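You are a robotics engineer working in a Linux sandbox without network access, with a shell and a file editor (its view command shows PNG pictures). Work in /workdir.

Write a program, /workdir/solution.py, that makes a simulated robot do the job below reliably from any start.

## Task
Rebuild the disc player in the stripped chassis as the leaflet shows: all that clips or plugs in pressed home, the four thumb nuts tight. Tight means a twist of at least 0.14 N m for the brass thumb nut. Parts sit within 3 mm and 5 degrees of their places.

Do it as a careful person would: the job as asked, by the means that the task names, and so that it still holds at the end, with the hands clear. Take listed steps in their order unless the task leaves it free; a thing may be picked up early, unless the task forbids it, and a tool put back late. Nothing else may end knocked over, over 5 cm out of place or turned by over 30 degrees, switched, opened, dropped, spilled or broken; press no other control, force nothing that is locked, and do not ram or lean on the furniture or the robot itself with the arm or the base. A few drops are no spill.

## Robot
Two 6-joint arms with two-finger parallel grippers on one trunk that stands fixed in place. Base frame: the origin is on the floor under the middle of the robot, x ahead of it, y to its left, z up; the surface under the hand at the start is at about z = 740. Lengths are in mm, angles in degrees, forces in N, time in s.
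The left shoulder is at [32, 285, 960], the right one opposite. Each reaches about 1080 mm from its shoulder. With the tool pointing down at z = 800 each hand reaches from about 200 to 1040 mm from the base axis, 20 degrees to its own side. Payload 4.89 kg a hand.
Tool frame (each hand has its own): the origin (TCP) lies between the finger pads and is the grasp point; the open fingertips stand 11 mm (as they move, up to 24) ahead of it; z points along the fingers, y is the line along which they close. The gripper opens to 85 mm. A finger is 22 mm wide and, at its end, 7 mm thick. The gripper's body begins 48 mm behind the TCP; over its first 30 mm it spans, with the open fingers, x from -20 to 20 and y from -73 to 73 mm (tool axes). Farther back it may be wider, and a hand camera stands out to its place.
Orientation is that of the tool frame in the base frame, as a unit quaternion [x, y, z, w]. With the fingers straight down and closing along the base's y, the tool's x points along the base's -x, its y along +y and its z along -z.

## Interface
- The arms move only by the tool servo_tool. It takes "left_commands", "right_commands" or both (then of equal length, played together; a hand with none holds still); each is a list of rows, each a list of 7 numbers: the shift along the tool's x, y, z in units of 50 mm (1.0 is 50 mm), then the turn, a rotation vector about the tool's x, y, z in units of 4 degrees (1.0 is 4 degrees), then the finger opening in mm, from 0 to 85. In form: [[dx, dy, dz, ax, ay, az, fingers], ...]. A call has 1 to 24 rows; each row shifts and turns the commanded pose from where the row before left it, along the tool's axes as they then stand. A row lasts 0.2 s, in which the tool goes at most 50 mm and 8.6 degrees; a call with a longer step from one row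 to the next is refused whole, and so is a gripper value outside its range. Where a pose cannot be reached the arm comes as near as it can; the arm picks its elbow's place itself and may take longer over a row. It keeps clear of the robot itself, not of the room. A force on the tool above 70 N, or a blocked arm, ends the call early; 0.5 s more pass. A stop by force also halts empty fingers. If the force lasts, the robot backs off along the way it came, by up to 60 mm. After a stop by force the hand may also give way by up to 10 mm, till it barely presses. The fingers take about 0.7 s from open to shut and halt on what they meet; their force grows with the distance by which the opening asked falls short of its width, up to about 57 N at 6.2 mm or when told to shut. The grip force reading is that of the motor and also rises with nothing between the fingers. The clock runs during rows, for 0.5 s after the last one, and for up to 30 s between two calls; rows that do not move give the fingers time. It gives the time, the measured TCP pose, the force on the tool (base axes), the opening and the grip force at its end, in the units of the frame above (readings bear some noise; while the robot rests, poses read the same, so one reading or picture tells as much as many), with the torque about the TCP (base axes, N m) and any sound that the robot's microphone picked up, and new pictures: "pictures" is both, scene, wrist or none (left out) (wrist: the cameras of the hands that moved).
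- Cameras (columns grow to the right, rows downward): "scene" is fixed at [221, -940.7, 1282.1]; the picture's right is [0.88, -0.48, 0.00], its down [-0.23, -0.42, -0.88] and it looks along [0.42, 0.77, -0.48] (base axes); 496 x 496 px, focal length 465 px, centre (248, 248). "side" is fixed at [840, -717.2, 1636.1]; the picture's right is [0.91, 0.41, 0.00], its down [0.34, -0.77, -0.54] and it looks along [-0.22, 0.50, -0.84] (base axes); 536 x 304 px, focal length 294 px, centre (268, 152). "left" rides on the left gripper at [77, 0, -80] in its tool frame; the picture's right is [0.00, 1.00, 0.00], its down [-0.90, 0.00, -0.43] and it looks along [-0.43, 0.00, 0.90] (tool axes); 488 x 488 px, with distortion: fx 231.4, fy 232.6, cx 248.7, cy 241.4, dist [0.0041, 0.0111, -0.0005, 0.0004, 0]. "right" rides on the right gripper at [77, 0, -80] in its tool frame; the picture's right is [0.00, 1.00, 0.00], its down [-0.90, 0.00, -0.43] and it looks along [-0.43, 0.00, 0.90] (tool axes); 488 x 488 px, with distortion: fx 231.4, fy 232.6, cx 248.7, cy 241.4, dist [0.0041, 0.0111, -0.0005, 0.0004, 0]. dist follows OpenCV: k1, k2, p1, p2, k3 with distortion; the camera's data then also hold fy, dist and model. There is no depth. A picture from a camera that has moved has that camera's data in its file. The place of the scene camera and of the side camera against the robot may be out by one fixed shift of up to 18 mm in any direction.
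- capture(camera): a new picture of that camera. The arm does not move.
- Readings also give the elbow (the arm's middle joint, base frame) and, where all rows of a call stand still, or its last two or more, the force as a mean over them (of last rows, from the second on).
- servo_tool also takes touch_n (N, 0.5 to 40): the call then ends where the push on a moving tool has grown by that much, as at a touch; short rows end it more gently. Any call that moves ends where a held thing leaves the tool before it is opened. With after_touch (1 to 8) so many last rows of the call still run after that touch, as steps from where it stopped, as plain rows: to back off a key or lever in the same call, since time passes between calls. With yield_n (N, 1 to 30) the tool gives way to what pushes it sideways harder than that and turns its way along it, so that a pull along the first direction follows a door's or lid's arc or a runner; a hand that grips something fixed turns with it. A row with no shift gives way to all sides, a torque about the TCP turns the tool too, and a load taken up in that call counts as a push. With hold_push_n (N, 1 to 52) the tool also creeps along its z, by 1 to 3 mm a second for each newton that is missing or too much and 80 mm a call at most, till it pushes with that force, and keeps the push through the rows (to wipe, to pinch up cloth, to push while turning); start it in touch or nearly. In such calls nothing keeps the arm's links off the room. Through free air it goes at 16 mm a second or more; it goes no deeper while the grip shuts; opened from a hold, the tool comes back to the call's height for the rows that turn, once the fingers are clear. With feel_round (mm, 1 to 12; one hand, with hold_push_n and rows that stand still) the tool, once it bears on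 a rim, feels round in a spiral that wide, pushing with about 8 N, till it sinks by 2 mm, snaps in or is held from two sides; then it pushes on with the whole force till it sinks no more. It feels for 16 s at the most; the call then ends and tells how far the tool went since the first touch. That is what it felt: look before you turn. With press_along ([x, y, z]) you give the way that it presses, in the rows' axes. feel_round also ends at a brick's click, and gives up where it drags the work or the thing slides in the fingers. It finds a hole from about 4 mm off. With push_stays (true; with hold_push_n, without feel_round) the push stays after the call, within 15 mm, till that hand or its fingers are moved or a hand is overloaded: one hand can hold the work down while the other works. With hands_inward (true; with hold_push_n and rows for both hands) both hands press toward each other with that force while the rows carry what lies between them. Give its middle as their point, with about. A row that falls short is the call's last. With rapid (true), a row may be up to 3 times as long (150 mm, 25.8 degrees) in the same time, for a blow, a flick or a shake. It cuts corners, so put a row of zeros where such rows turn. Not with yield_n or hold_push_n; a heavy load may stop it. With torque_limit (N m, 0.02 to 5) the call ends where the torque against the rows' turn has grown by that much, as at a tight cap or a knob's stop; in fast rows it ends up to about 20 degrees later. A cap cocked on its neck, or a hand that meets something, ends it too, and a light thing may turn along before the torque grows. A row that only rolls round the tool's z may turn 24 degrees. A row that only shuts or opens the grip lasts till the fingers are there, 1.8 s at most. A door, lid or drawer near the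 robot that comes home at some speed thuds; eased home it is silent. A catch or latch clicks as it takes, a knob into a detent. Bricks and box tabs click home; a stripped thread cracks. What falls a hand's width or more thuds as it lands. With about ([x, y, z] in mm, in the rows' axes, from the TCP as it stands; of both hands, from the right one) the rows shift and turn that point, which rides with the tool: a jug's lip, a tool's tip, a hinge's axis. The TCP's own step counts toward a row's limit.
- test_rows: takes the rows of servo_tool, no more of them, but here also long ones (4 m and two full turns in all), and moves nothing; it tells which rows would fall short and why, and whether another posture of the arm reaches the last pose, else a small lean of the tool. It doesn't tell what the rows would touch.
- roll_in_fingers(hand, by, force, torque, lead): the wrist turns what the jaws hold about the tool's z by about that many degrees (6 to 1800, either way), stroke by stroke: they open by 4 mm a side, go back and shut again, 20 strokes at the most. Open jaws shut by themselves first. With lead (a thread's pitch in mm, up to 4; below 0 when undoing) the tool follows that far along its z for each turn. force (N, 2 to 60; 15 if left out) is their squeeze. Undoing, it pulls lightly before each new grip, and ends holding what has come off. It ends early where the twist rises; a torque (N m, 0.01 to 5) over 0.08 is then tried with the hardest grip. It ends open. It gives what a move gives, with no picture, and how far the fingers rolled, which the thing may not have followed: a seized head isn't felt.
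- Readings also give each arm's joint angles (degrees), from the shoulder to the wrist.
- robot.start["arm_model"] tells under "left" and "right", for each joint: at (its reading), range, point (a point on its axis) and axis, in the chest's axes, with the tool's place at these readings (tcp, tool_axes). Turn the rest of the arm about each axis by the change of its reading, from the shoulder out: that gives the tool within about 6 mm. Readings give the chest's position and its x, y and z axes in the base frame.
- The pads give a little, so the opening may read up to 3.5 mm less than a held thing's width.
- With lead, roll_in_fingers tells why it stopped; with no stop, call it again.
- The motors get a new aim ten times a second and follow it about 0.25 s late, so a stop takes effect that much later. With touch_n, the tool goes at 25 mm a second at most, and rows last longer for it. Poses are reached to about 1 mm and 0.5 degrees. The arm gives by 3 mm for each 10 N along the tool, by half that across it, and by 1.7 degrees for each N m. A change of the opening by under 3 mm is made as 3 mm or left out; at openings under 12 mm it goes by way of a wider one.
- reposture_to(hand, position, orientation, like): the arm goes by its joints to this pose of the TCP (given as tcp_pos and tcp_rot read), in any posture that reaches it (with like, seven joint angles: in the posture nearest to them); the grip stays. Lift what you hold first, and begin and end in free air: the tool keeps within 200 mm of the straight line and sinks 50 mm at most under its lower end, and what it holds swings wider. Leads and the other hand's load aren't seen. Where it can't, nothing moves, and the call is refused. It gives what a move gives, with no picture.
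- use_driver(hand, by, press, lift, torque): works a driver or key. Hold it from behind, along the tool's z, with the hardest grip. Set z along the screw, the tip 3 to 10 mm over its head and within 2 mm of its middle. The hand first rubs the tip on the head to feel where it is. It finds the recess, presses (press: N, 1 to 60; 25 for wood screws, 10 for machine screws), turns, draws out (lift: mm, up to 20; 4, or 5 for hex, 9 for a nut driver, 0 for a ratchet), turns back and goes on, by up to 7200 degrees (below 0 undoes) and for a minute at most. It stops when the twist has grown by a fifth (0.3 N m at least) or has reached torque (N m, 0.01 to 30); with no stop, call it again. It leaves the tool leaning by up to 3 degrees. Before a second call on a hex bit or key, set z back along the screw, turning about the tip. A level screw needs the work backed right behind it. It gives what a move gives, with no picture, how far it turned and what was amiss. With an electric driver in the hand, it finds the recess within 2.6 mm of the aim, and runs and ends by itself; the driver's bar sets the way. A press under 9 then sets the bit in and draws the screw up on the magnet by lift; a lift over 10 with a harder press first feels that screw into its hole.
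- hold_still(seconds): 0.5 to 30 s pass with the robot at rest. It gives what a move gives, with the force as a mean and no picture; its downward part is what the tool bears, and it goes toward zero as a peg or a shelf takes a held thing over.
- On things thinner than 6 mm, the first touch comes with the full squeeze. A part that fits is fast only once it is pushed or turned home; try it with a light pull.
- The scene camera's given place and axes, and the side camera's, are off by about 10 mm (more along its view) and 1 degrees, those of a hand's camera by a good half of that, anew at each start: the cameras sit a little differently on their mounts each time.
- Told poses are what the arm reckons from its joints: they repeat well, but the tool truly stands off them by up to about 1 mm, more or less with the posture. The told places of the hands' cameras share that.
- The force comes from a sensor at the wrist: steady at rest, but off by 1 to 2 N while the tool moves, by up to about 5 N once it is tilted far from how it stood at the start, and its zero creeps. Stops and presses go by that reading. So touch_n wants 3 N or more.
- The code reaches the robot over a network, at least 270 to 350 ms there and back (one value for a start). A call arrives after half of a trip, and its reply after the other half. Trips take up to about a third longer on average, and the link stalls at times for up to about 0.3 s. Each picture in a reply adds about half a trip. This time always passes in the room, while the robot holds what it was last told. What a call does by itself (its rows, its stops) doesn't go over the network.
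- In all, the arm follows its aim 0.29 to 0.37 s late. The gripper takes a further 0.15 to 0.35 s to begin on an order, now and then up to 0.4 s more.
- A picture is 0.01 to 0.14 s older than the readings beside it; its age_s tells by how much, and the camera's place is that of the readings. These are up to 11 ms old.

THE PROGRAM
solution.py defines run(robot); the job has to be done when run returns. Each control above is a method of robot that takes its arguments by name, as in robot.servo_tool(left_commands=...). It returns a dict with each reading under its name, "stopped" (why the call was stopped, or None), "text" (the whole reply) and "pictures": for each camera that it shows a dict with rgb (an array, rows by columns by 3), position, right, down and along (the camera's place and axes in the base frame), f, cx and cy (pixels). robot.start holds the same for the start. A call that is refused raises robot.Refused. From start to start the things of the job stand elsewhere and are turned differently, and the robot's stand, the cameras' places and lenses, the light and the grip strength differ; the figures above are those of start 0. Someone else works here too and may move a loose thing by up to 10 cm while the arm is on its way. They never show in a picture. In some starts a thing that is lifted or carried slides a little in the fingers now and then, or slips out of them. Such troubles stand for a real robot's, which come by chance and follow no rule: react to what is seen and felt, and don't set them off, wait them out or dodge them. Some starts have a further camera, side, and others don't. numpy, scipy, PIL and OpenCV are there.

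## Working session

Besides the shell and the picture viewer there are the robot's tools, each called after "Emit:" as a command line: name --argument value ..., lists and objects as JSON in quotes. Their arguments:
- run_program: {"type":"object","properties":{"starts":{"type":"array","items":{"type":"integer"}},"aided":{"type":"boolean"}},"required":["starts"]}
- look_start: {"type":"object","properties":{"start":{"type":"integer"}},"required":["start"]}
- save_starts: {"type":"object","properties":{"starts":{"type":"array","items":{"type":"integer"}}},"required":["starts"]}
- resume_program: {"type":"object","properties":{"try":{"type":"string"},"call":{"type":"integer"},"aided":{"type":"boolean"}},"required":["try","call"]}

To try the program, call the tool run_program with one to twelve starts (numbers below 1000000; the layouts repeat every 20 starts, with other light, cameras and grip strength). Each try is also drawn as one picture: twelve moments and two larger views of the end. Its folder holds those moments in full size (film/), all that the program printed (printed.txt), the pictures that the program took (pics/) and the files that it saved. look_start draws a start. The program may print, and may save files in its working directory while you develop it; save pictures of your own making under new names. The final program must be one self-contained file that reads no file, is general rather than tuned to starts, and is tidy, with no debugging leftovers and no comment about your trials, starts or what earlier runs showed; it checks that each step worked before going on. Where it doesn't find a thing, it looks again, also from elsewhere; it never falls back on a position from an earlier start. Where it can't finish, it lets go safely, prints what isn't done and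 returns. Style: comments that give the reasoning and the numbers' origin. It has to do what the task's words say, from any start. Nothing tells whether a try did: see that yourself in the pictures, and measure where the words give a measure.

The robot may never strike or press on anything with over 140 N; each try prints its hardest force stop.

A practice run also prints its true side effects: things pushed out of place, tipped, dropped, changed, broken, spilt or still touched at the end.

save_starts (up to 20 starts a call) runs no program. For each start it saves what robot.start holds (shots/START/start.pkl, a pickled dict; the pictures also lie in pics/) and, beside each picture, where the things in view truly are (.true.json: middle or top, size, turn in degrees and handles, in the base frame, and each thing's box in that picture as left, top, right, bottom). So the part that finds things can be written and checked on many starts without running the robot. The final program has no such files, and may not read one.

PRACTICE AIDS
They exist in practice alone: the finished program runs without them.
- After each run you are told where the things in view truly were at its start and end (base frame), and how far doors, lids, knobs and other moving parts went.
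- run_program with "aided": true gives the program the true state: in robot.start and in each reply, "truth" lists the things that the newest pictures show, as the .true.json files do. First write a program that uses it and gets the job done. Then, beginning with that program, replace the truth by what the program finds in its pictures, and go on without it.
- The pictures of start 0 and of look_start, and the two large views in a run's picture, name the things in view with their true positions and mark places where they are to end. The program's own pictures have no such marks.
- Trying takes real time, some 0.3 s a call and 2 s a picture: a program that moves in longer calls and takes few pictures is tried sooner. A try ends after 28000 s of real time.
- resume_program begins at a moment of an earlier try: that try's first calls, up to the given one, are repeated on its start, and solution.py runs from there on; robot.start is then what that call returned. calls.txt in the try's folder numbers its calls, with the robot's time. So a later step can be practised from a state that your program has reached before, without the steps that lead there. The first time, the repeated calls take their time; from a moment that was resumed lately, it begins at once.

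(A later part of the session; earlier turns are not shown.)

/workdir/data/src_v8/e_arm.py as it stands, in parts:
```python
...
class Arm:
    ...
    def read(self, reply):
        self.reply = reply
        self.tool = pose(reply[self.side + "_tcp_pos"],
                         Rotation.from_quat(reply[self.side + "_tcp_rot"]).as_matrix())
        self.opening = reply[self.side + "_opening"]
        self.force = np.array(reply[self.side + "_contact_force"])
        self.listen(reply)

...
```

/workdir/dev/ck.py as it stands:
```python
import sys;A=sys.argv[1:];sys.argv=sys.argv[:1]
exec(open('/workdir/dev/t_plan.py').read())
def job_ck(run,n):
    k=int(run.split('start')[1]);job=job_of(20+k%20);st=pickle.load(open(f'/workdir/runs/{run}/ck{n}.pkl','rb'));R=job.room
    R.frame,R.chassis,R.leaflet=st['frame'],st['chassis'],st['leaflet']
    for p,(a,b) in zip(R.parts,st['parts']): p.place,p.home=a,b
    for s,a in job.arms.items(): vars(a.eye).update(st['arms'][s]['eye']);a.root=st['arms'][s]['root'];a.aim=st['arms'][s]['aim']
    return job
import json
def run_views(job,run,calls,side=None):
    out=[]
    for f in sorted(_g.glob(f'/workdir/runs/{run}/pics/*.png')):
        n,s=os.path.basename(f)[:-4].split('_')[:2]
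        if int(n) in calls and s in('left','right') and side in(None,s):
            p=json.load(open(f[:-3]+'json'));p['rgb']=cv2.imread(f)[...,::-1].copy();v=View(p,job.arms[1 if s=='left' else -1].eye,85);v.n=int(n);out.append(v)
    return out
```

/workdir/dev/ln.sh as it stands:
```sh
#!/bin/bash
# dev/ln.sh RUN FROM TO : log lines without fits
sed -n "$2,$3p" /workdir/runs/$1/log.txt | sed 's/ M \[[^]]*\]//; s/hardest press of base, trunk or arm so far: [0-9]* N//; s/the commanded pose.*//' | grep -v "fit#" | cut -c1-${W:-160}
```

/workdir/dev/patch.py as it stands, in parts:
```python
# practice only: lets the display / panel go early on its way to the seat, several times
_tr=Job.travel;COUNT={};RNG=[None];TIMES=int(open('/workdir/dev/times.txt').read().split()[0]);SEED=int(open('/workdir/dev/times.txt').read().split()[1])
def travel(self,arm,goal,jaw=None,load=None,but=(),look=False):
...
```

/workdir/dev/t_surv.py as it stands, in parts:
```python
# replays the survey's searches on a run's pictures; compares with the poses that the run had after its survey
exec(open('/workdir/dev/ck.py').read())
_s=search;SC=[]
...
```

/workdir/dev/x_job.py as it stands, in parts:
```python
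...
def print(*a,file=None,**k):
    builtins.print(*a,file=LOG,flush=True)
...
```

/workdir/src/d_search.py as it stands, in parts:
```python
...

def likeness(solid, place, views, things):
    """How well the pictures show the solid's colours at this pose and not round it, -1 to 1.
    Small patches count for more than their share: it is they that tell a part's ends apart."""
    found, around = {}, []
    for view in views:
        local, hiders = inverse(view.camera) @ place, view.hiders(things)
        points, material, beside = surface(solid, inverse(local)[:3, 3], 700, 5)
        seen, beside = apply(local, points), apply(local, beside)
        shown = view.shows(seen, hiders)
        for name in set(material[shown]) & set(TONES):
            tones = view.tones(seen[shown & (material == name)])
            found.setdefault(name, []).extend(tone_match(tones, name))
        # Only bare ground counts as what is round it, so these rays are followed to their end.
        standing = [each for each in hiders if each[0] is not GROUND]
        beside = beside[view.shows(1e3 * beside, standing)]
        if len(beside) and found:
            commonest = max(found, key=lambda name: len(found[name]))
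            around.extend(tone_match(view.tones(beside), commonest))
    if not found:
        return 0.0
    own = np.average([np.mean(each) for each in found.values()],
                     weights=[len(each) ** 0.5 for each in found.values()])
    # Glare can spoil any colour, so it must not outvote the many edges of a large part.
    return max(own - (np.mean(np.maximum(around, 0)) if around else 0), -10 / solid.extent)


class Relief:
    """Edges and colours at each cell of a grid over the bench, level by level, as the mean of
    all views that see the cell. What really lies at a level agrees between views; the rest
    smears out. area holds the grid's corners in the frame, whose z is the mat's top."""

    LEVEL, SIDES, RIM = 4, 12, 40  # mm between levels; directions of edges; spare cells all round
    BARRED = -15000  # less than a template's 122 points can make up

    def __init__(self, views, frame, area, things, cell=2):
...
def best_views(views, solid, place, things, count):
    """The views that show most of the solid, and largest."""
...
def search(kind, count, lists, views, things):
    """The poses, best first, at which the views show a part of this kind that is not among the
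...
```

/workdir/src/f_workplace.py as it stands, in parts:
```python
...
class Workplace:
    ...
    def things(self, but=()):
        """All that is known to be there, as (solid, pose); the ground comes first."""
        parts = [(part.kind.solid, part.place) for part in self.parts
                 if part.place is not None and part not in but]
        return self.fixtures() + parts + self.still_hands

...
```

```bash
cd /workdir; W=170 dev/ln.sh 041_start115 1 400 | grep -v "hold_push\|off seat"
```

```text
RESUME ('/workdir/runs/040_start115/ck363.pkl', 16, 18)
CHECKPOINT 363 step 16 display real 1 cpu 0
PLAN display 1.6 right open 21.4 grip 0 -> seat from [148.7,-372.4,18.2] z[-0.0,0.0,1.0] x[1.0,-0.0,0.0]
  364 t1550 r 12r j85  @ [149.0,-312.3,103.1] F [0.7,0.2,-0.5] o 84.8 0.0 
   seen True [148.6,-371.7,18.0] z[-0.0,-0.0,1.0] x[1.0,-0.0,0.0] truth-belief [0.4,-0.4,0.6]
  366 t1554 r 3r j21  @ [149.8,-371.3,78.4] F [0.3,0.1,-0.6] o 21.2 0.2 
  367 t1556 r 7r j21 {'touch_n': 6} @ [149.5,-371.3,48.1] F [0.4,0.2,-0.2] o 20.9 0.1 
  368 t1558 r 3r j0  @ [149.3,-371.3,48.1] F [-0.4,0.3,0.6] o 10.1 43.1 
  369 t1560 r 4r j0 {'touch_n': 25} @ [149.2,-371.2,68.0] F [0.6,0.3,-0.9] o 10.1 42.6 
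  370 t1563 r 10r j22  @ [89.5,-267.6,130.7] F [0.4,-0.3,-0.9] o 21.6 0.0 
DROP display [89.5,-267.6,130.7]
  371 t1565 r 3r j32  @ [89.6,-267.6,130.8] F [0.8,-0.4,-0.7] o 31.7 0.0 
  372 t1567 r 1r j0  @ [89.6,-267.7,130.8] F [0.6,-0.2,-1.1] o 0.0 34.9 
display: dropped on purpose
  374 t1573 r 16r j85  @ [-0.1,-60.7,158.9] F [0.9,-0.8,0.0] o 85.1 0.0 
   look_round ['[86.5,-289.6,10.8] z[-1.0,-0.0,0.0] x[0.0,0.1,1.0]']
TRUTH ['[87.1,-289.1,10.5]']
PLAN display 5.9 right open 48 grip 10 -> hand from [86.5,-289.6,10.8] z[-1.0,-0.0,0.0] x[0.0,0.1,1.0]
   seen True [86.7,-289.6,10.6] z[-1.0,-0.0,0.0] x[0.0,0.2,1.0] truth-belief [0.4,0.5,-0.0]
  382 t1610 r 3r j48  @ [88.5,-299.4,63.2] F [0.1,-0.3,-0.5] o 48.4 0.0 
  383 t1612 r 7r j48 {'touch_n': 6} @ [87.5,-303.4,33.9] F [0.3,-0.1,0.2] o 48.4 0.1 
  384 t1614 r 3r j0  @ [87.5,-303.4,34.2] F [0.1,0.1,0.1] o 36.0 42.7 
  385 t1616 r 4r j0 {'touch_n': 25} @ [87.5,-304.4,53.7] F [0.2,0.5,-1.1] o 36.0 42.7 
  388 t1627 r 4r j0 {'touch_n': 12} @ [-78.5,-15.3,166.0] F [1.4,0.1,-2.2] o 36.0 42.3 
  389 t1630 l 8r j85  @ [-36.8,112.3,151.7] F [1.3,-0.9,0.2] o 85.1 0.1 
  391 t1634 l 3r j21  @ [-36.3,41.4,193.7] F [1.4,-0.8,0.7] o 21.6 0.1 
  392 t1636 l 7r j21 {'touch_n': 6} @ [-36.5,19.5,173.0] F [1.1,-0.5,0.6] o 21.6 0.1 
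  393 t1638 l 3r j0  @ [-36.5,19.7,172.7] F [1.0,0.5,0.7] o 10.1 42.5 
  394 t1640 r 2r j40  @ [-78.4,-15.7,166.2] F [1.7,0.0,-1.5] o 40.3 0.1 
  399 t1658 l 17r j0  @ [-75.6,-92.5,128.1] F [0.9,-0.7,-0.1] o 10.1 42.8 
  400 t1660 l 8r j0 {'touch_n': 12} @ [-75.3,-92.3,97.1] F [0.9,-1.0,0.4] o 10.1 43.0 
  401 t1662 l 3r j0 {'touch_n': 6} @ [-75.3,-92.5,85.3] F [0.7,-1.2,-0.1] o 10.1 42.7 
  406 t1671 l 14r j0 {'touch_n': 5} @ [-75.2,-92.4,62.9] F [0.7,-1.1,0.8] o 10.1 42.7 r14 TOUCH
  408 t1675 l 2r j14  @ [-75.2,-92.6,62.8] F [0.5,-1.3,0.2] o 13.7 0.1 
  410 t1680 l 14r j85  @ [-106.0,-231.6,116.9] F [0.7,-0.6,0.0] o 85.1 0.0 
   seated 0.6 truth-belief [-1.1,-1.1,0.6]
CHECKPOINT 411 step 17 front panel real 129 cpu 22
PLAN front panel 1.2 right open 22 grip 0 -> seat from [156.5,39.4,24.4] z[-0.0,0.0,1.0] x[1.0,0.0,0.0]
   seen True [157.0,40.0,23.1] z[-0.0,-0.0,1.0] x[1.0,-0.0,0.0] truth-belief [0.1,-0.2,0.5]
  419 t1708 r 3r j22  @ [155.0,39.5,87.2] F [0.0,0.5,-0.7] o 22.3 0.1 
  420 t1711 r 7r j22 {'touch_n': 6} @ [155.5,39.9,55.1] F [0.4,-0.2,-0.3] o 22.3 0.0 
  422 t1714 r 3r j0  @ [156.4,40.7,55.2] F [0.6,0.0,-0.3] o 10.1 42.8 
  423 t1716 r 4r j0 {'touch_n': 25} @ [156.1,40.5,75.5] F [0.3,0.7,-2.0] o 10.1 42.3 
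  424 t1718 r 4r j22  @ [155.6,40.1,136.2] F [0.4,0.2,-1.2] o 22.0 0.1 
DROP front panel [155.6,40.1,136.2]
  425 t1720 r 3r j32  @ [155.6,40.1,136.0] F [0.3,0.3,-1.4] o 32.0 0.0 
  426 t1721 r 1r j0  @ [155.6,40.1,136.0] F [0.5,0.2,-1.3] o 0.0 32.1 
front panel: dropped on purpose
  428 t1727 r 13r j85  @ [-0.4,-60.0,157.2] F [1.0,-1.1,-0.4] o 84.8 0.0 
   look_round ['[157.2,39.7,22.9] z[-0.0,-0.0,1.0] x[1.0,0.0,0.0]']
TRUTH ['[157.2,39.9,23.6]']
PLAN front panel 1.3 left open 22 grip 0 -> seat from [157.2,39.7,22.9] z[-0.0,-0.0,1.0] x[1.0,0.0,0.0]
   seen True [157.0,40.0,23.2] z[-0.0,-0.0,1.0] x[1.0,0.0,0.0] truth-belief [0.2,-0.2,0.4]
  441 t1789 l 3r j22  @ [157.4,39.9,84.6] F [0.5,-1.1,-0.1] o 22.3 0.1 
  442 t1791 l 6r j22 {'touch_n': 6} @ [157.2,39.7,54.8] F [0.9,-0.9,-0.3] o 22.3 0.0 
  443 t1793 l 3r j0  @ [157.2,39.7,54.8] F [0.8,-0.8,-0.3] o 10.1 42.8 
  444 t1795 l 4r j0 {'touch_n': 25} @ [157.3,39.7,74.4] F [0.6,-1.4,-1.9] o 10.1 43.4 
  446 t1801 l 3r j0 {'touch_n': 12} @ [-92.1,-0.3,126.8] F [0.8,-0.8,-1.2] o 10.1 42.7 
  447 t1803 l 3r j0 {'touch_n': 6} @ [-91.9,-0.5,115.4] F [1.1,-1.1,-1.0] o 10.1 42.7 
  448 t1806 l 8r j0 {'touch_n': 5} @ [-91.9,-3.1,113.8] F [0.8,-0.8,-0.5] o 10.1 42.5 
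  449 t1809 l 16r j0 {'touch_n': 4} @ [-91.7,2.3,113.7] F [0.4,-2.2,-0.6] o 10.1 42.6 r12 TOUCH
   wall felt [-0.0,-0.1,0.0] F [0.8,-0.8,-1.2]
  455 t1820 l 20r j0 {'touch_n': 5} @ [-92.2,-1.1,69.8] F [0.8,-1.5,1.3] o 10.1 42.9 r20 TOUCH
  457 t1825 l 2r j14  @ [-92.1,-1.1,69.8] F [1.1,-0.9,0.1] o 14.0 0.1 
  459 t1830 l 15r j85  @ [-127.6,-116.2,116.8] F [0.6,-0.5,0.0] o 85.1 0.0 
   seated -0.2 truth-belief [-1.0,0.1,0.6]
CHECKPOINT 460 end real 295 cpu 55
TRUE {} unseen []
RESULT []
```

```bash
cd /workdir && sed -i "s/SEED=int(open('\/workdir\/dev\/times.txt').read().split()\[1\])/SEED=int(open('\/workdir\/dev\/times.txt').read().split()[1]) or int.from_bytes(os.urandom(2),'big');log('SEED',SEED)/" dev/patch.py && echo "2 0" > dev/times.txt && cat > dev/dr.sh <<'E'
#!/bin/bash
for r in "$@"; do echo "== $r"; grep -n "DROP\|look_round\|look_along\|PLAN\|TRUTH\|RESULT\|GAVE\|^TRUE\|^[a-z ]*: \|Stuck\|SEED" /workdir/runs/$r/log.txt | grep -v "on purpose" | sed 's/-0\.0/0/g; s/\.0\([],]\)/\1/g' | cut -c1-${W:-130} | head -${N:-40}; done
E
chmod +x dev/dr.sh; cat dev/patch.py | head -3
```

```text
# practice only: lets the display / panel go early on its way to the seat, several times
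_tr=Job.travel;COUNT={};RNG=[None];TIMES=int(open('/workdir/dev/times.txt').read().split()[0]);SEED=int(open('/workdir/dev/times.txt').read().split()[1]) or int.from_bytes(os.urandom(2),'big');log('SEED',SEED)
def travel(self,arm,goal,jaw=None,load=None,but=(),look=False):
```

Emit:
resume_program --try "038_start115" --call 363 --aided true

```text
start 115: the program ran to its end; ended at 1945 s after 132 calls; force stops 0; side effects: none; picture: runs/042_start115/film.png
truly, at the start (base frame, mm): stripped player chassis middle [577.0, 25.0, 777.0], turned -90.0 degrees; mains switch block middle [716.0, 417.0, 762.0], turned -90.0 degrees; blue rubber damper middle [557.0, 456.0, 754.0], turned 74.0 degrees; blue rubber damper middle [374.0, 314.0, 746.0], turned 81.0 degrees; blue rubber damper middle [626.0, 406.0, 754.0], turned 36.0 degrees; blue rubber damper middle [769.0, 427.0, 754.0], turned 140.0 degrees; black disc drive middle [547.0, 310.0, 764.0], turned -90.0 degrees; blue display board middle [726.0, -347.0, 766.0], turned -90.0 degrees; black front panel middle [734.0, 65.0, 771.0], turned -90.0 degrees; brown mains board middle [684.0, 315.0, 762.0], turned 0.0 degrees; green decoder board middle [550.0, -237.0, 762.0], turned -90.0 degrees; white ceramic fuse middle [621.0, 449.0, 751.0], turned 63.0 degrees; finned cooler middle [679.0, -365.0, 758.0], turned -54.0 degrees; tuner module middle [679.0, -268.0, 755.0], turned 82.0 degrees; brass thumb nut middle [491.0, -333.0, 754.0], turned 5.0 degrees; brass thumb nut middle [484.0, -367.0, 754.0], turned 80.0 degrees
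truly, at the end (base frame, mm): stripped player chassis middle [576.0, 25.0, 777.0], turned -90.0 degrees; mains switch block middle [668.0, 163.0, 791.0], turned -90.0 degrees; blue rubber damper middle [640.0, -24.0, 769.0], turned 68.0 degrees; blue rubber damper middle [528.0, 89.0, 769.0], turned 50.0 degrees; black disc drive middle [584.0, 33.0, 791.0], turned -90.0 degrees; blue display board middle [501.0, -91.0, 781.0], turned -90.0 degrees; black front panel middle [484.0, 25.0, 786.0], turned 90.0 degrees; brown mains board middle [584.0, 163.0, 785.0], turned -90.0 degrees; green decoder board middle [591.0, -103.0, 785.0], turned -90.0 degrees; finned cooler middle [550.0, -101.0, 786.0], turned 90.0 degrees; tuner module middle [598.0, -134.0, 790.0], turned -90.0 degrees; brass thumb nut middle [528.0, -23.0, 788.0], turned -123.0 degrees; brass thumb nut middle [528.0, 89.0, 788.0], turned 154.0 degrees; brass thumb nut middle [640.0, -23.0, 788.0], turned 150.0 degrees; brass thumb nut middle [640.0, 89.0, 788.0], turned -151.0 degrees; grey clamp bridge middle [584.0, 33.0, 806.0], turned -90.0 degrees
left 0 []
```

Emit:
resume_program --try "038_start115" --call 363 --aided true

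```text
start 115: the program ran to its end; ended at 6805 s after 936 calls; force stops 0; side effects: none; picture: runs/043_start115/film.png
truly, at the start (base frame, mm): stripped player chassis middle [577.0, 25.0, 777.0], turned -90.0 degrees; mains switch block middle [716.0, 417.0, 762.0], turned -90.0 degrees; blue rubber damper middle [557.0, 456.0, 754.0], turned 74.0 degrees; blue rubber damper middle [374.0, 314.0, 746.0], turned 81.0 degrees; blue rubber damper middle [626.0, 406.0, 754.0], turned 36.0 degrees; blue rubber damper middle [769.0, 427.0, 754.0], turned 140.0 degrees; black disc drive middle [547.0, 310.0, 764.0], turned -90.0 degrees; blue display board middle [726.0, -347.0, 766.0], turned -90.0 degrees; black front panel middle [734.0, 65.0, 771.0], turned -90.0 degrees; brown mains board middle [684.0, 315.0, 762.0], turned 0.0 degrees; green decoder board middle [550.0, -237.0, 762.0], turned -90.0 degrees; white ceramic fuse middle [621.0, 449.0, 751.0], turned 63.0 degrees; finned cooler middle [679.0, -365.0, 758.0], turned -54.0 degrees; tuner module middle [679.0, -268.0, 755.0], turned 82.0 degrees; brass thumb nut middle [491.0, -333.0, 754.0], turned 5.0 degrees; brass thumb nut middle [484.0, -367.0, 754.0], turned 80.0 degrees
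truly, at the end (base frame, mm): stripped player chassis middle [576.0, 25.0, 777.0], turned -90.0 degrees; mains switch block middle [668.0, 163.0, 791.0], turned -90.0 degrees; blue rubber damper middle [640.0, -24.0, 769.0], turned 68.0 degrees; blue rubber damper middle [528.0, 89.0, 769.0], turned 50.0 degrees; black disc drive middle [584.0, 33.0, 791.0], turned -90.0 degrees; blue display board middle [501.0, -92.0, 781.0], turned -90.0 degrees; black front panel middle [698.0, 56.0, 763.0], turned -90.0 degrees; brown mains board middle [584.0, 163.0, 785.0], turned -90.0 degrees; green decoder board middle [591.0, -103.0, 785.0], turned -90.0 degrees; finned cooler middle [550.0, -101.0, 786.0], turned 90.0 degrees; tuner module middle [598.0, -134.0, 790.0], turned -90.0 degrees; brass thumb nut middle [528.0, -23.0, 788.0], turned -122.0 degrees; brass thumb nut middle [528.0, 89.0, 788.0], turned 154.0 degrees; brass thumb nut middle [640.0, -23.0, 788.0], turned 150.0 degrees; brass thumb nut middle [640.0, 89.0, 788.0], turned -151.0 degrees; grey clamp bridge middle [584.0, 33.0, 806.0], turned -90.0 degrees
left 1 ['front panel']
```

```bash
cd /workdir; dev/dr.sh 042_start115 043_start115
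```

```text
== 042_start115
1:SEED 10658
4:PLAN display 1.6 right open 21.4 grip 0 -> seat from [148.7,-372.4,18.2] z[0,0,1] x[1,0,0]
18:DROP display [140.7,-353.6,129.1]
25:   look_round ['[148.9,-372.7,18.2] z[0,0,1] x[1,0,0]']
26:TRUTH ['[149.1,-372.1,18.5]']
27:PLAN display 2.0 right open 21.4 grip 0 -> seat from [148.9,-372.7,18.2] z[0,0,1] x[1,0,0]
40:DROP display [140,-355.1,127.3]
47:   look_round ['[146,-372.7,32.4] z[-0.2,0,1] x[1,0,0.2]']
48:TRUTH ['[146.1,-373.1,32.5]']
49:PLAN display 3.7 right open 21.4 grip 0 -> seat from [146,-372.7,32.4] z[-0.2,0,1] x[1,0,0.2]
82:PLAN front panel 1.2 right open 22 grip 0 -> seat from [156.5,39.4,24.4] z[0,0,1] x[1,0,0]
95:DROP front panel [142.4,40.8,136.6]
102:   look_round ['[157.4,40.2,22.1] z[0,0,1] x[1,0,0]']
103:TRUTH ['[157.2,39.9,23.6]']
104:PLAN front panel 1.3 left open 22 grip 0 -> seat from [157.4,40.2,22.1] z[0,0,1] x[1,0,0]
117:DROP front panel [125.1,28.2,137.7]
124:   look_round ['[130.7,31.6,22.7] z[0,0,1] x[1,0,0]']
125:TRUTH ['[131.2,31.9,23.6]']
126:PLAN front panel 3.3 right open 22 grip 0 -> seat from [130.7,31.6,22.7] z[0,0,1] x[1,0,0]
134:PLAN front panel 3.8 left open 22 grip 0 -> seat from [130.6,32,23] z[0,0,1] x[-1,0,0]
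166:TRUE {} unseen []
167:RESULT []
== 043_start115
1:SEED 18860
4:PLAN display 1.6 right open 21.4 grip 0 -> seat from [148.7,-372.4,18.2] z[0,0,1] x[1,0,0]
18:DROP display [100.9,-284.1,129.8]
25:   look_round ['[95.3,-311.6,13.4] z[-1,0,0] x[0,0,1]']
26:TRUTH ['[96.1,-311.1,13.5]']
27:PLAN display 5.8 right open 48 grip 10 -> hand from [95.3,-311.6,13.4] z[-1,0,0] x[0,0,1]
52:DROP display [-54.5,-44.2,129.8]
59:   look_round ['[-187.5,-75,-11.2] z[0.7,0.7,0] x[0,0,1]']
60:TRUTH ['[-196.8,-66,-2.5]']
62:PLAN display None
63:   look_along [False]
64:PLAN display None
65:   look_along ['[-38.1,-503.7,9.8] z[0.8,0.4,-0.4] x[0.3,0.4,0.9]']
66:PLAN display 4.4 right open 48 grip 9 -> hand from [-38.1,-503.7,9.8] z[0.8,0.4,-0.4] x[0.3,0.4,0.9]
72:display: it is not where it was
76:   look_round ['[-108.8,-625,8.2] z[0,-1,0.1] x[0,0.1,1]']
77:TRUTH ['[-196.8,-66,-2.5]']
78:PLAN display 5.0 right open 48 grip 9 -> hand from [-108.8,-625,8.2] z[0,-1,0.1] x[0,0.1,1]
84:display: it is not where it was
88:   look_round ['[-100,-625,7.8] z[0.1,-1,0.1] x[-0.2,0.1,1]']
89:TRUTH ['[-196.8,-66,-2.5]']
90:PLAN display 5.5 right open 48 grip 10 -> hand from [-100,-625,7.8] z[0.1,-1,0.1] x[-0.2,0.1,1]
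101:display: the fingers did not close on it
106:   look_round ['[-102.6,-635.8,-6.9] z[0.1,-0.9,-0.3] x[0,-0.3,0.9]']
107:TRUTH ['[-196.8,-66,-2.5]']
109:PLAN display None
110:   look_along [False]
111:PLAN display None
112:   look_along ['[-35.7,-500.2,15] z[-0.8,-0.6,-0.1] x[-0.3,0.3,0.9]']
113:PLAN display 5.3 right open 48 grip 9 -> hand from [-35.7,-500.2,15] z[-0.8,-0.6,-0.1] x[-0.3,0.3,0.9]
119:display: it is not where it was
123:   look_round [False]
124:TRUTH ['[-196.8,-66,-2.5]']
125:PLAN display None
126:   look_along [False]
127:PLAN display None
128:   look_along ['[-36.3,-503,10] z[0.8,0.6,0] x[-0.2,0.3,0.9]']
129:PLAN display 4.2 right open 48 grip 9 -> hand from [-36.3,-503,10] z[0.8,0.6,0] x[-0.2,0.3,0.9]
135:display: it is not where it was
139:   look_round [False]
```

```bash
cd /workdir && N=400 W=110 dev/dr.sh 043_start115 | sed -n '42,400p' | grep -v "None$\|\[False\]\|TRUTH \['\[-196" | head -70; grep CHECKP runs/043_start115/log.txt
```

```text
144:   look_along ['[27.9,-525.4,8.2] z[-0.5,-0.8,0.2] x[0.2,0.1,1]']
145:PLAN display 5.4 right open 48 grip 10 -> hand from [27.9,-525.4,8.2] z[-0.5,-0.8,0.2] x[0.2,0.1,1]
151:display: it is not where it was
160:   look_along ['[15,-507.8,32.6] z[-0.3,-0.6,0.7] x[0.6,0.5,0.6]']
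161:PLAN display 2.3 right open 21.4 grip 0 -> seat from [15,-507.8,32.6] z[-0.3,-0.6,0.7] x[0.6,0.5,0.6]
167:display: it is not where it was
176:   look_along ['[14.3,-506.1,30.6] z[0.3,0.7,-0.7] x[0.6,0.5,0.7]']
177:PLAN display 4.9 right open 48 grip 9 -> hand from [14.3,-506.1,30.6] z[0.3,0.7,-0.7] x[0.6,0.5,0.7]
183:display: it is not where it was
192:   look_along ['[18.9,-503.2,26] z[0.4,0.7,-0.5] x[0.4,0.3,0.8]']
193:PLAN display 6.4 right open 48 grip 9 -> hand from [18.9,-503.2,26] z[0.4,0.7,-0.5] x[0.4,0.3,0.8]
199:display: it is not where it was
222:   look_round ['[-197,-66.4,-3.2] z[0.7,0.7,0] x[0,0,-1]']
224:PLAN display 2.8 right open 83.6 grip 3 -> seat from [-197,-66.4,-3.2] z[0.7,0.7,0] x[0,0,-1]
255:PLAN front panel 1.2 right open 22 grip 0 -> seat from [156.5,39.4,24.4] z[0,0,1] x[1,0,0]
268:DROP front panel [126.5,40.6,137.8]
275:   look_round ['[122.1,40.6,22.7] z[0.7,0,-0.7] x[0.7,0,0.7]']
276:TRUTH ['[123.2,40.9,23.6]']
283:   look_round ['[210.7,181.9,22.3] z[0,0,1] x[-1,0,0]']
284:TRUTH ['[123.2,40.9,23.6]']
285:PLAN front panel 2.4 left open 22 grip 0 -> seat from [210.7,181.9,22.3] z[0,0,1] x[-1,0,0]
299:   look_round ['[210.5,184.8,22] z[0,0,1] x[-1,0,0]']
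300:TRUTH ['[123.2,40.9,23.6]']
301:PLAN front panel 2.3 left open 18 grip 0 -> seat from [210.5,184.8,22] z[0,0,1] x[-1,0,0]
313:front panel: the fingers did not close on it
318:   look_round ['[218.7,201.8,39.5] z[0.1,0.2,1] x[-1,0,0.1]']
319:TRUTH ['[123.2,40.9,23.6]']
326:   look_round ['[122.7,44.7,-3.6] z[-1,0,0.2] x[0.2,0,1]']
327:TRUTH ['[123.2,40.9,23.6]']
330:   look_round ['[222.5,-51,20.1] z[0,0,1] x[-1,0,0]']
331:TRUTH ['[123.2,40.9,23.6]']
335:TRUTH ['[123.2,40.9,23.6]']
338:TRUTH ['[123.2,40.9,23.6]']
341:TRUTH ['[123.2,40.9,23.6]']
347:   look_round ['[119.3,39.9,3.6] z[-1,0,0.2] x[0.2,-0.1,1]']
348:TRUTH ['[123.2,40.9,23.6]']
351:   look_round ['[210.3,-182,22.9] z[0,0,1] x[-1,0,0]']
352:TRUTH ['[123.2,40.9,23.6]']
353:PLAN front panel 3.8 right open 22 grip 0 -> seat from [210.3,-182,22.9] z[0,0,1] x[-1,0,0]
365:front panel: the fingers did not close on it
371:TRUTH ['[123.2,40.9,23.6]']
377:   look_round ['[210.2,184.3,23.2] z[0.1,0,1] x[-1,0,0.1]']
378:TRUTH ['[123.2,40.9,23.6]']
379:PLAN front panel 4.1 left open 18 grip 0 -> seat from [210.2,184.3,23.2] z[0.1,0,1] x[-1,0,0.1]
391:front panel: the fingers did not close on it
396:   look_round ['[217.7,201.3,34.8] z[0.1,0.1,1] x[-1,0,0.1]']
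397:TRUTH ['[123.2,40.9,23.6]']
404:   look_round ['[122.5,38.2,-4] z[-1,0,0.2] x[0.2,0,1]']
405:TRUTH ['[123.2,40.9,23.6]']
408:   look_round ['[210.3,-93.3,23.2] z[0,0,1] x[-1,0,0]']
409:TRUTH ['[123.2,40.9,23.6]']
410:PLAN front panel 5.9 right open 22 grip 0 -> seat from [210.3,-93.3,23.2] z[0,0,1] x[-1,0,0]
422:front panel: the fingers did not close on it
427:   look_round ['[99.1,12.8,142] z[-0.1,-0.7,0.7] x[-1,0,-0.1]']
428:TRUTH ['[123.2,40.9,23.6]']
429:PLAN front panel 2.4 right open 22 grip 0 -> seat from [99.1,12.8,142] z[-0.1,-0.7,0.7] x[-1,0,-0.1]
440:front panel: the fingers did not close on it
444:   look_round ['[121.8,40.3,23.2] z[0.7,0,-0.7] x[0.7,0,0.7]']
445:TRUTH ['[123.2,40.9,23.6]']
452:   look_round ['[210.6,19.9,22.8] z[0,0,1] x[-1,0,0]']
453:TRUTH ['[123.2,40.9,23.6]']
454:PLAN front panel 6.0 left open 22 grip 0 -> seat from [210.6,19.9,22.8] z[0,0,1] x[-1,0,0]
466:front panel: the fingers did not close on it
472:TRUTH ['[123.2,40.9,23.6]']
474:   look_along ['[212,244.1,18.9] z[0,0,1] x[-1,0,0]']
475:PLAN front panel 7.5 left open 22 grip 0 -> seat from [212,244.1,18.9] z[0,0,1] x[-1,0,0]
486:front panel: the fingers did not close on it
492:TRUTH ['[123.2,40.9,23.6]']
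498:   look_round ['[122,55.1,23.7] z[-0.7,0,0.7] x[0.7,0,0.7]']
499:TRUTH ['[123.2,40.9,23.6]']
CHECKPOINT 363 step 16 display real 1 cpu 0
CHECKPOINT 703 step 17 front panel real 1889 cpu 826
CHECKPOINT 1295 end real 6707 cpu 3622
```

```bash
cd /workdir && sed -n 126,134p runs/042_start115/log.txt | cut -c1-140; cat dev/fits.py; sed -n 60,75p runs/043_start115/log.txt | cut -c1-120; sed -n 90,101p runs/043_start115/log.txt | cut -c1-120
```

```text
PLAN front panel 3.3 right open 22 grip 0 -> seat from [130.7,31.6,22.7] z[-0.0,-0.0,1.0] x[1.0,0.0,0.0]
    fit#48 CHASSIS 2 v d [0.09,0.02,0.25] [0.0,0.0,0.0] w 0.57
    fit#49 CHASSIS 2 v d [-0.0,0.0,0.02] [0.0,0.0,0.0] w 0.57
    fit#50 PANEL 4 v d [0.23,0.39,0.19] [-0.0,0.1,-0.0] w 0.57
    fit#51 PANEL 4 v d [-0.0,0.01,0.0] [0.0,0.0,-0.0] w 0.57
    fit#52 PANEL 1 v d [-0.01,-0.0,0.01] [-0.0,-0.0,0.0] w 0.46
    fit#53 PANEL 4 v d [-0.37,-0.03,-0.04] [-0.0,-0.0,0.0] w 0.57
   seen False [130.6,32.0,23.0] z[-0.0,-0.0,1.0] x[-1.0,-0.0,-0.0] truth-belief [0.6,-0.1,0.6]
PLAN front panel 3.8 left open 22 grip 0 -> seat from [130.6,32.0,23.0] z[-0.0,-0.0,1.0] x[-1.0,-0.0,-0.0]
# python dev/fits.py RUN_DIR n n n ... : overlays of logged fits
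exec(open('/workdir/dev/rec.py').read())
d='/workdir/runs/'+sys.argv[1];ims=[];size=int(os.environ.get('S',440))
for n in sys.argv[2:]:
    name,p0,p,fr,things,vs=pickle.load(open(f'{d}/fit{n}.pkl','rb'))
    for s in vs:
        v=View.__new__(View);vars(v).update(s);e=Eye(None);vars(e).update(s['eye']);v.eye=e;v.rgb=cv2.imdecode(s['rgb'],1);v.smooth=v.rgb.astype(np.uint16)*256
        ims.append(label(overlay(v,[(globals()[name],p,[(globals()[a],b) for a,b in things if a])],crop=int(os.environ.get('C',20)),size=size),f'{n} {name}'))
pack(ims)
TRUTH ['[-196.8,-66.0,-2.5]']
   DRAG None
PLAN display None
   look_along [False]
PLAN display None
   look_along ['[-38.1,-503.7,9.8] z[0.8,0.4,-0.4] x[0.3,0.4,0.9]']
PLAN display 4.4 right open 48 grip 9 -> hand from [-38.1,-503.7,9.8] z[0.8,0.4,-0.4] x[0.3,0.4,0.9]
    fit#23 DISPLAY 2 v d [-2.36,-3.35,0.63] [-3.6,-3.3,-3.4] w 0.26
    fit#24 DISPLAY 2 v d [-0.11,-0.13,-0.18] [-0.3,0.2,-0.0] w 0.26
    fit#25 DISPLAY 2 v d [-2.44,-3.41,0.48] [-3.4,-3.2,-3.5] w 0.26
    fit#26 DISPLAY 2 v d [-0.13,-0.15,-0.22] [-0.2,0.1,-0.0] w 0.26
    fit#27 DISPLAY 1 v d [0.03,0.02,-0.01] [-0.0,-0.0,-0.0] w 0.30
display: it is not where it was
  433 t1823 r 6r j85 {'touch_n': 20} @ [-3.9,-489.3,83.7] F [-0.4,-0.7,0.0] M [0.08,-0.07,0.02] o 85.1 0.1 
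    fit#28 CHASSIS 2 v d [0.08,-0.19,0.07] [0.0,0.0,-0.0] w 0.56
    fit#29 CHASSIS 2 v d [-0.0,-0.0,0.0] [0.0,0.0,-0.0] w 0.56
PLAN display 5.5 right open 48 grip 10 -> hand from [-100.0,-625.0,7.8] z[0.1,-1.0,0.1] x[-0.2,0.1,1.0]
    fit#37 DISPLAY 2 v d [1.16,2.08,1.16] [-1.1,-0.2,6.8] w 0.22
    fit#38 DISPLAY 2 v d [-0.13,0.18,-0.06] [0.1,-0.4,0.8] w 0.23
    fit#39 DISPLAY 2 v d [1.22,2.07,1.23] [-1.1,0.1,6.6] w 0.21
    fit#40 DISPLAY 2 v d [-0.13,0.24,-0.06] [-0.2,-0.5,0.9] w 0.22
    fit#41 DISPLAY 1 v d [-0.02,0.0,-0.0] [0.0,-0.0,-0.0] w 0.24
   seen True [-99.0,-622.7,9.0] z[0.2,-1.0,0.2] x[-0.2,0.1,1.0] truth-belief [-98.0,556.7,-11.6]
  454 t1936 r 3r j48  @ [-90.7,-613.1,59.0] F [0.0,0.4,-0.1] M [-0.02,-0.02,0.01] o 48.4 0.1 
  455 t1938 r 6r j48 {'touch_n': 6} @ [-85.6,-616.6,31.7] F [0.0,1.1,-0.5] M [-0.14,-0.03,0.0] o 48.4 0.0 
  456 t1941 r 3r j0  @ [-85.6,-616.6,31.7] F [0.0,1.0,-0.6] M [-0.14,-0.03,0.0] o 0.0 34.1 
  457 t1942 r 1r j48  @ [-85.6,-616.6,31.7] F [-0.1,0.7,-0.6] M [-0.09,-0.05,0.03] o 48.4 0.0 
display: the fingers did not close on it
```

```bash
cd /workdir && sed -n 301,313p runs/043_start115/log.txt | cut -c1-120; sed -n 277,283p runs/043_start115/log.txt | cut -c1-140; sed -n 429,440p runs/043_start115/log.txt | cut -c1-120; S=330 C=60 python3 dev/fits.py 043_start115 24 38 $(sed -n 305p runs/043_start115/log.txt | grep -o "#[0-9]*" | tr -d '#') $(sed -n 433p runs/043_start115/log.txt | grep -o "#[0-9]*" | tr -d '#'); cp view/a.png view/b.png; S=400 python3 dev/fits.py 042_start115 51
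```

```text
PLAN front panel 2.3 left open 18 grip 0 -> seat from [210.5,184.8,22.0] z[0.0,0.0,1.0] x[-1.0,-0.0,0.0]
    fit#116 CHASSIS 2 v d [-0.18,-0.02,0.0] [0.0,0.0,-0.0] w 0.53
    fit#117 CHASSIS 2 v d [0.0,-0.0,-0.0] [0.0,0.0,0.0] w 0.53
    fit#118 PANEL 4 v d [1.66,1.4,-1.15] [-0.0,1.9,-0.0] w 0.48
    fit#119 PANEL 4 v d [-0.23,0.5,0.92] [-0.0,0.8,-0.0] w 0.49
    fit#120 PANEL 1 v d [0.01,0.0,0.01] [-0.0,0.0,0.0] w 0.69
    fit#121 PANEL 4 v d [1.7,0.33,-0.0] [0.0,0.0,-0.1] w 0.43
   seen True [213.6,187.0,23.1] z[-0.0,-0.0,1.0] x[-1.0,0.0,-0.0] truth-belief [-90.4,-146.1,0.6]
  788 t3738 l 3r j18  @ [213.3,185.5,113.1] F [1.0,-0.2,-0.5] M [0.0,0.14,0.03] o 18.4 0.1 
  789 t3742 l 12r j18 {'touch_n': 6} @ [213.4,185.4,54.1] F [1.1,0.0,0.5] M [-0.01,0.14,0.04] o 18.4 0.1 
  791 t3745 l 3r j0  @ [213.6,186.7,54.2] F [1.3,-0.1,0.4] M [0.01,0.17,0.03] o 0.0 30.8 
  792 t3747 l 1r j18  @ [213.6,186.7,54.2] F [1.2,-0.2,0.3] M [0.01,0.15,0.02] o 18.0 0.1 
front panel: the fingers did not close on it
   DRAG None
PLAN front panel None
   look_along [False]
PLAN front panel None
   look_along [False]
PLAN front panel None
   look_round ['[210.7,181.9,22.3] z[0.0,-0.0,1.0] x[-1.0,-0.0,0.0]']
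PLAN front panel 2.4 right open 22 grip 0 -> seat from [99.1,12.8,142.0] z[-0.1,-0.7,0.7] x[-1.0,0.0,-0.1]
    fit#148 CHASSIS 2 v d [-0.12,-0.02,-0.17] [-0.0,-0.0,0.0] w 0.56
    fit#149 CHASSIS 2 v d [0.0,-0.0,-0.02] [-0.0,-0.0,-0.0] w 0.56
    fit#150 PANEL 4 v d [-2.31,0.85,-0.5] [0.3,-0.8,0.5] w 0.33
    fit#151 PANEL 4 v d [-0.01,0.32,-0.17] [-0.0,0.0,0.0] w 0.33
    fit#152 PANEL 1 v d [-0.01,0.0,-0.0] [0.0,0.0,-0.0] w 0.35
   seen True [96.7,13.9,141.3] z[-0.1,-0.7,0.7] x[-1.0,0.0,-0.1] truth-belief [26.4,26.9,-117.7]
  996 t4972 r 3r j22  @ [93.2,-27.5,187.6] F [1.6,-0.7,-1.1] M [0.28,0.16,0.14] o 22.0 0.0 
  997 t4974 r 7r j22 {'touch_n': 6} @ [94.7,-7.6,164.9] F [1.1,-0.7,-0.8] M [0.26,0.12,0.11] o 22.0 0.0 
  998 t4976 r 3r j0  @ [94.7,-7.7,164.8] F [1.1,-0.7,-0.8] M [0.26,0.11,0.1] o 0.0 34.0 
  999 t4978 r 1r j22  @ [94.7,-7.7,164.9] F [1.1,-0.7,-0.7] M [0.25,0.12,0.1] o 22.0 0.0 
front panel: the fingers did not close on it
```

View /workdir/view/b.png

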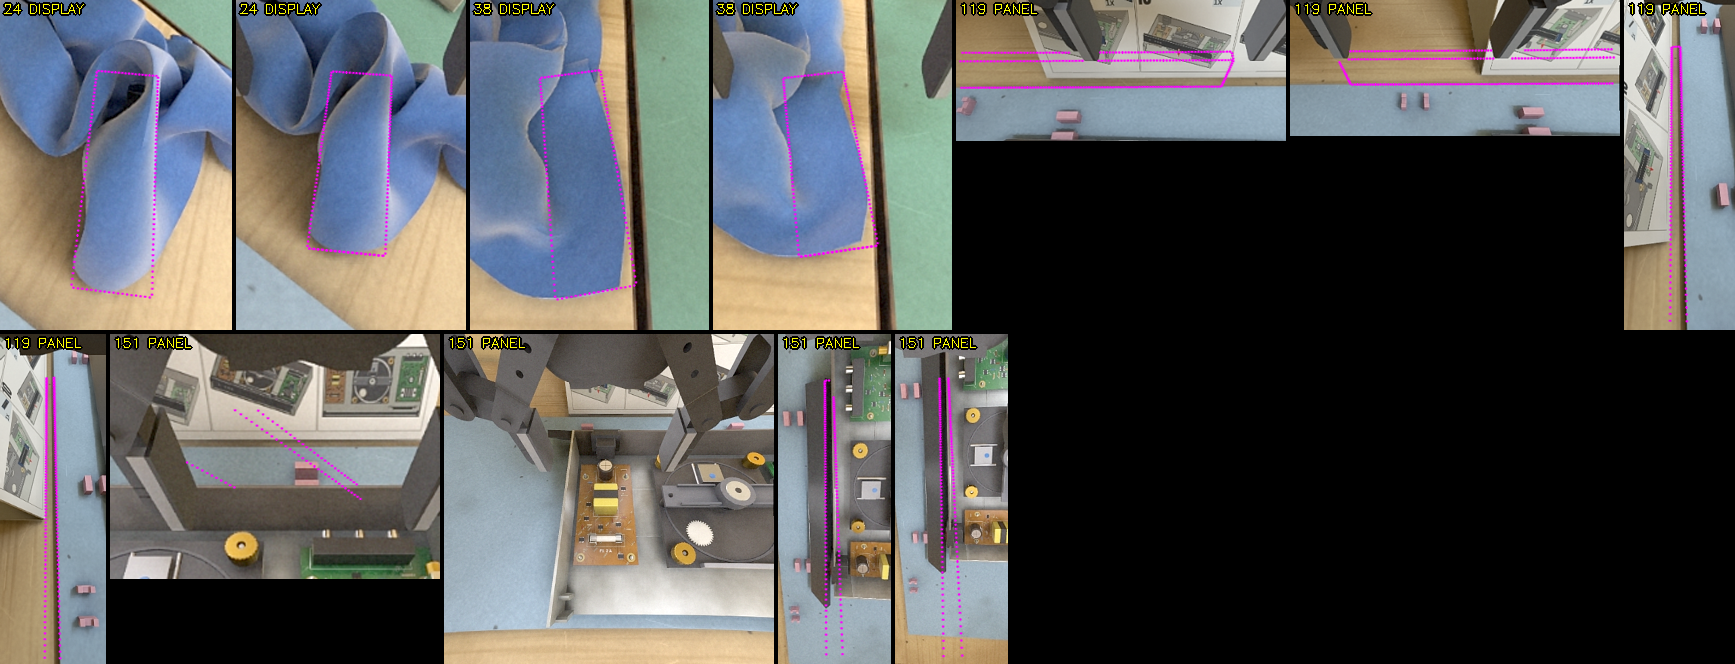

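View /workdir/view/a.png

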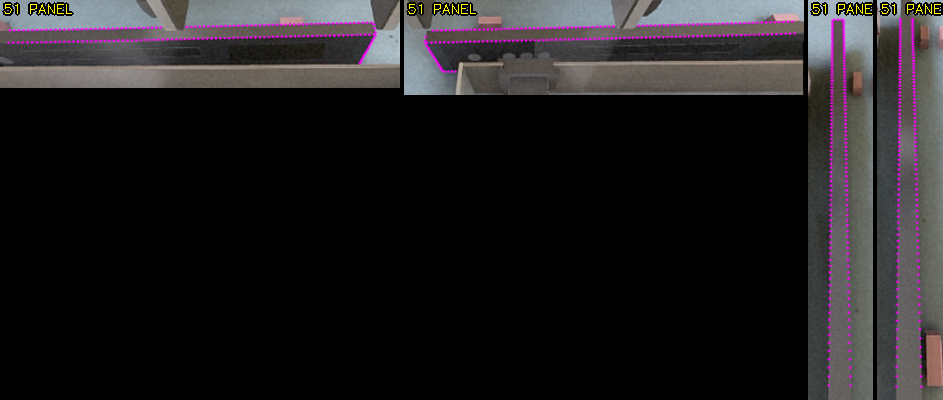

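```bash
cd /workdir && cat > /tmp/t2.py <<'E'
exec(open('/workdir/dev/ck.py').read())
import inspect,collections
src=open('/workdir/src/d_search.py').read();i=src.index('def likeness');j=src.index('class Relief')
exec(src[i:j].replace('def likeness','def lik2').replace('return max(own - (np.mean(np.maximum(around, 0)) if around else 0), -10 / solid.extent)','return own,(np.mean(np.maximum(around, 0)) if around else 0)').replace('return 0.0','return 0,0'))
S=collections.defaultdict(list)
for d in sorted(_g.glob('/workdir/runs/03[6-9]*')):
    run=os.path.basename(d)
    try: n0=int(re.search(r'CHECKPOINT (\d+) step 0',open(d+'/log.txt').read())[1])
    except Exception: continue
    job=job_ck(run,n0);R=job.room;V=run_views(job,run,range(1,48))
    for p in R.parts:
        if p.place is None or p.kind.solid.extent<30: continue
        th=[e for e in R.things([p]) if e[0] not in(GROUND,FURNITURE)];bv=best_views(V,p.kind.solid,p.place,th,5)
        o,a=lik2(p.kind.solid,p.place,bv,th);S[p.kind.name].append((round(float(o),2),round(float(a),2),run[-3:]))
for k,v in S.items(): print(k,len(v),sorted(v)[:4],np.median([x[0] for x in v]))
E
python3 /tmp/t2.py &
python3 - <<'E'
import glob,re,collections,numpy as np
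S=collections.defaultdict(list)
for f in sorted(glob.glob('/workdir/runs/03[6-9]*/log.txt')):
    L=open(f).read().split('\n')
    for i,l in enumerate(L):
        m=re.match(r'   seen \w+ .*truth-belief (\S+)',l)
        if m and np.linalg.norm(eval(m[1]))<4:
            ws=[]
            for k in range(i-1,0,-1):
                q=re.match(r'    fit#\d+ (\w+) (\d) v.* w (\S+)',L[k])
                if not q: break
                if q[2]!='1' and q[1]!='CHASSIS': ws.append(float(q[3]));name=q[1]
            if ws: S[name].append(max(ws))
for k,v in S.items(): print(k,len(v),sorted(v)[:5],np.median(v))
E
wait
```

```text
DECODER 45 [0.41, 0.41, 0.41, 0.43, 0.43] 0.49
MAINS 44 [0.44, 0.45, 0.47, 0.48, 0.51] 0.57
SWITCH 56 [0.34, 0.38, 0.38, 0.39, 0.4] 0.505
FUSE 53 [0.29, 0.32, 0.34, 0.34, 0.35] 0.47
TUNER 104 [0.37, 0.39, 0.39, 0.39, 0.4] 0.5
COOLER 50 [0.45, 0.47, 0.48, 0.48, 0.48] 0.56
DAMPER 216 [0.3, 0.3, 0.31, 0.33, 0.33] 0.58
DRIVE 40 [0.46, 0.49, 0.49, 0.5, 0.5] 0.545
NUT 112 [0.37, 0.41, 0.42, 0.43, 0.45] 0.61
DISPLAY 101 [0.37, 0.37, 0.38, 0.39, 0.39] 0.5
PANEL 45 [0.36, 0.41, 0.43, 0.44, 0.44] 0.49
BRIDGE 3 [0.44, 0.44, 0.48] 0.44
decoder board 36 [(0.17, 0.07, '137'), (0.37, 0.01, '135'), (0.38, 0.01, '136'), (0.4, 0.0, '113')] 0.445
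mains board 36 [(-0.17, 0.0, '108'), (-0.16, 0.0, '122'), (-0.16, 0.07, '134'), (-0.15, 0.0, '121')] -0.1
tuner 36 [(-0.26, 0.03, '113'), (-0.22, 0.02, '133'), (-0.15, 0.01, '109'), (-0.07, 0.03, '137')] 0.08
cooler 36 [(0.19, 0.06, '108'), (0.19, 0.07, '128'), (0.2, 0.07, '103'), (0.2, 0.07, '123')] 0.31
drive 36 [(0.02, 0.0, '113'), (0.03, 0.03, '110'), (0.07, 0.0, '130'), (0.09, 0.04, '126')] 0.33999999999999997
clamp bridge 36 [(0.41, 0.02, '114'), (0.43, 0.01, '130'), (0.47, 0.01, '126'), (0.48, 0.02, '134')] 0.59
display 36 [(0.28, 0.02, '111'), (0.39, 0.0, '126'), (0.41, 0.0, '135'), (0.43, 0.02, '131')] 0.58
front panel 36 [(0.41, 0.06, '123'), (0.41, 0.14, '110'), (0.42, 0.07, '126'), (0.46, 0.01, '111')] 0.55
```

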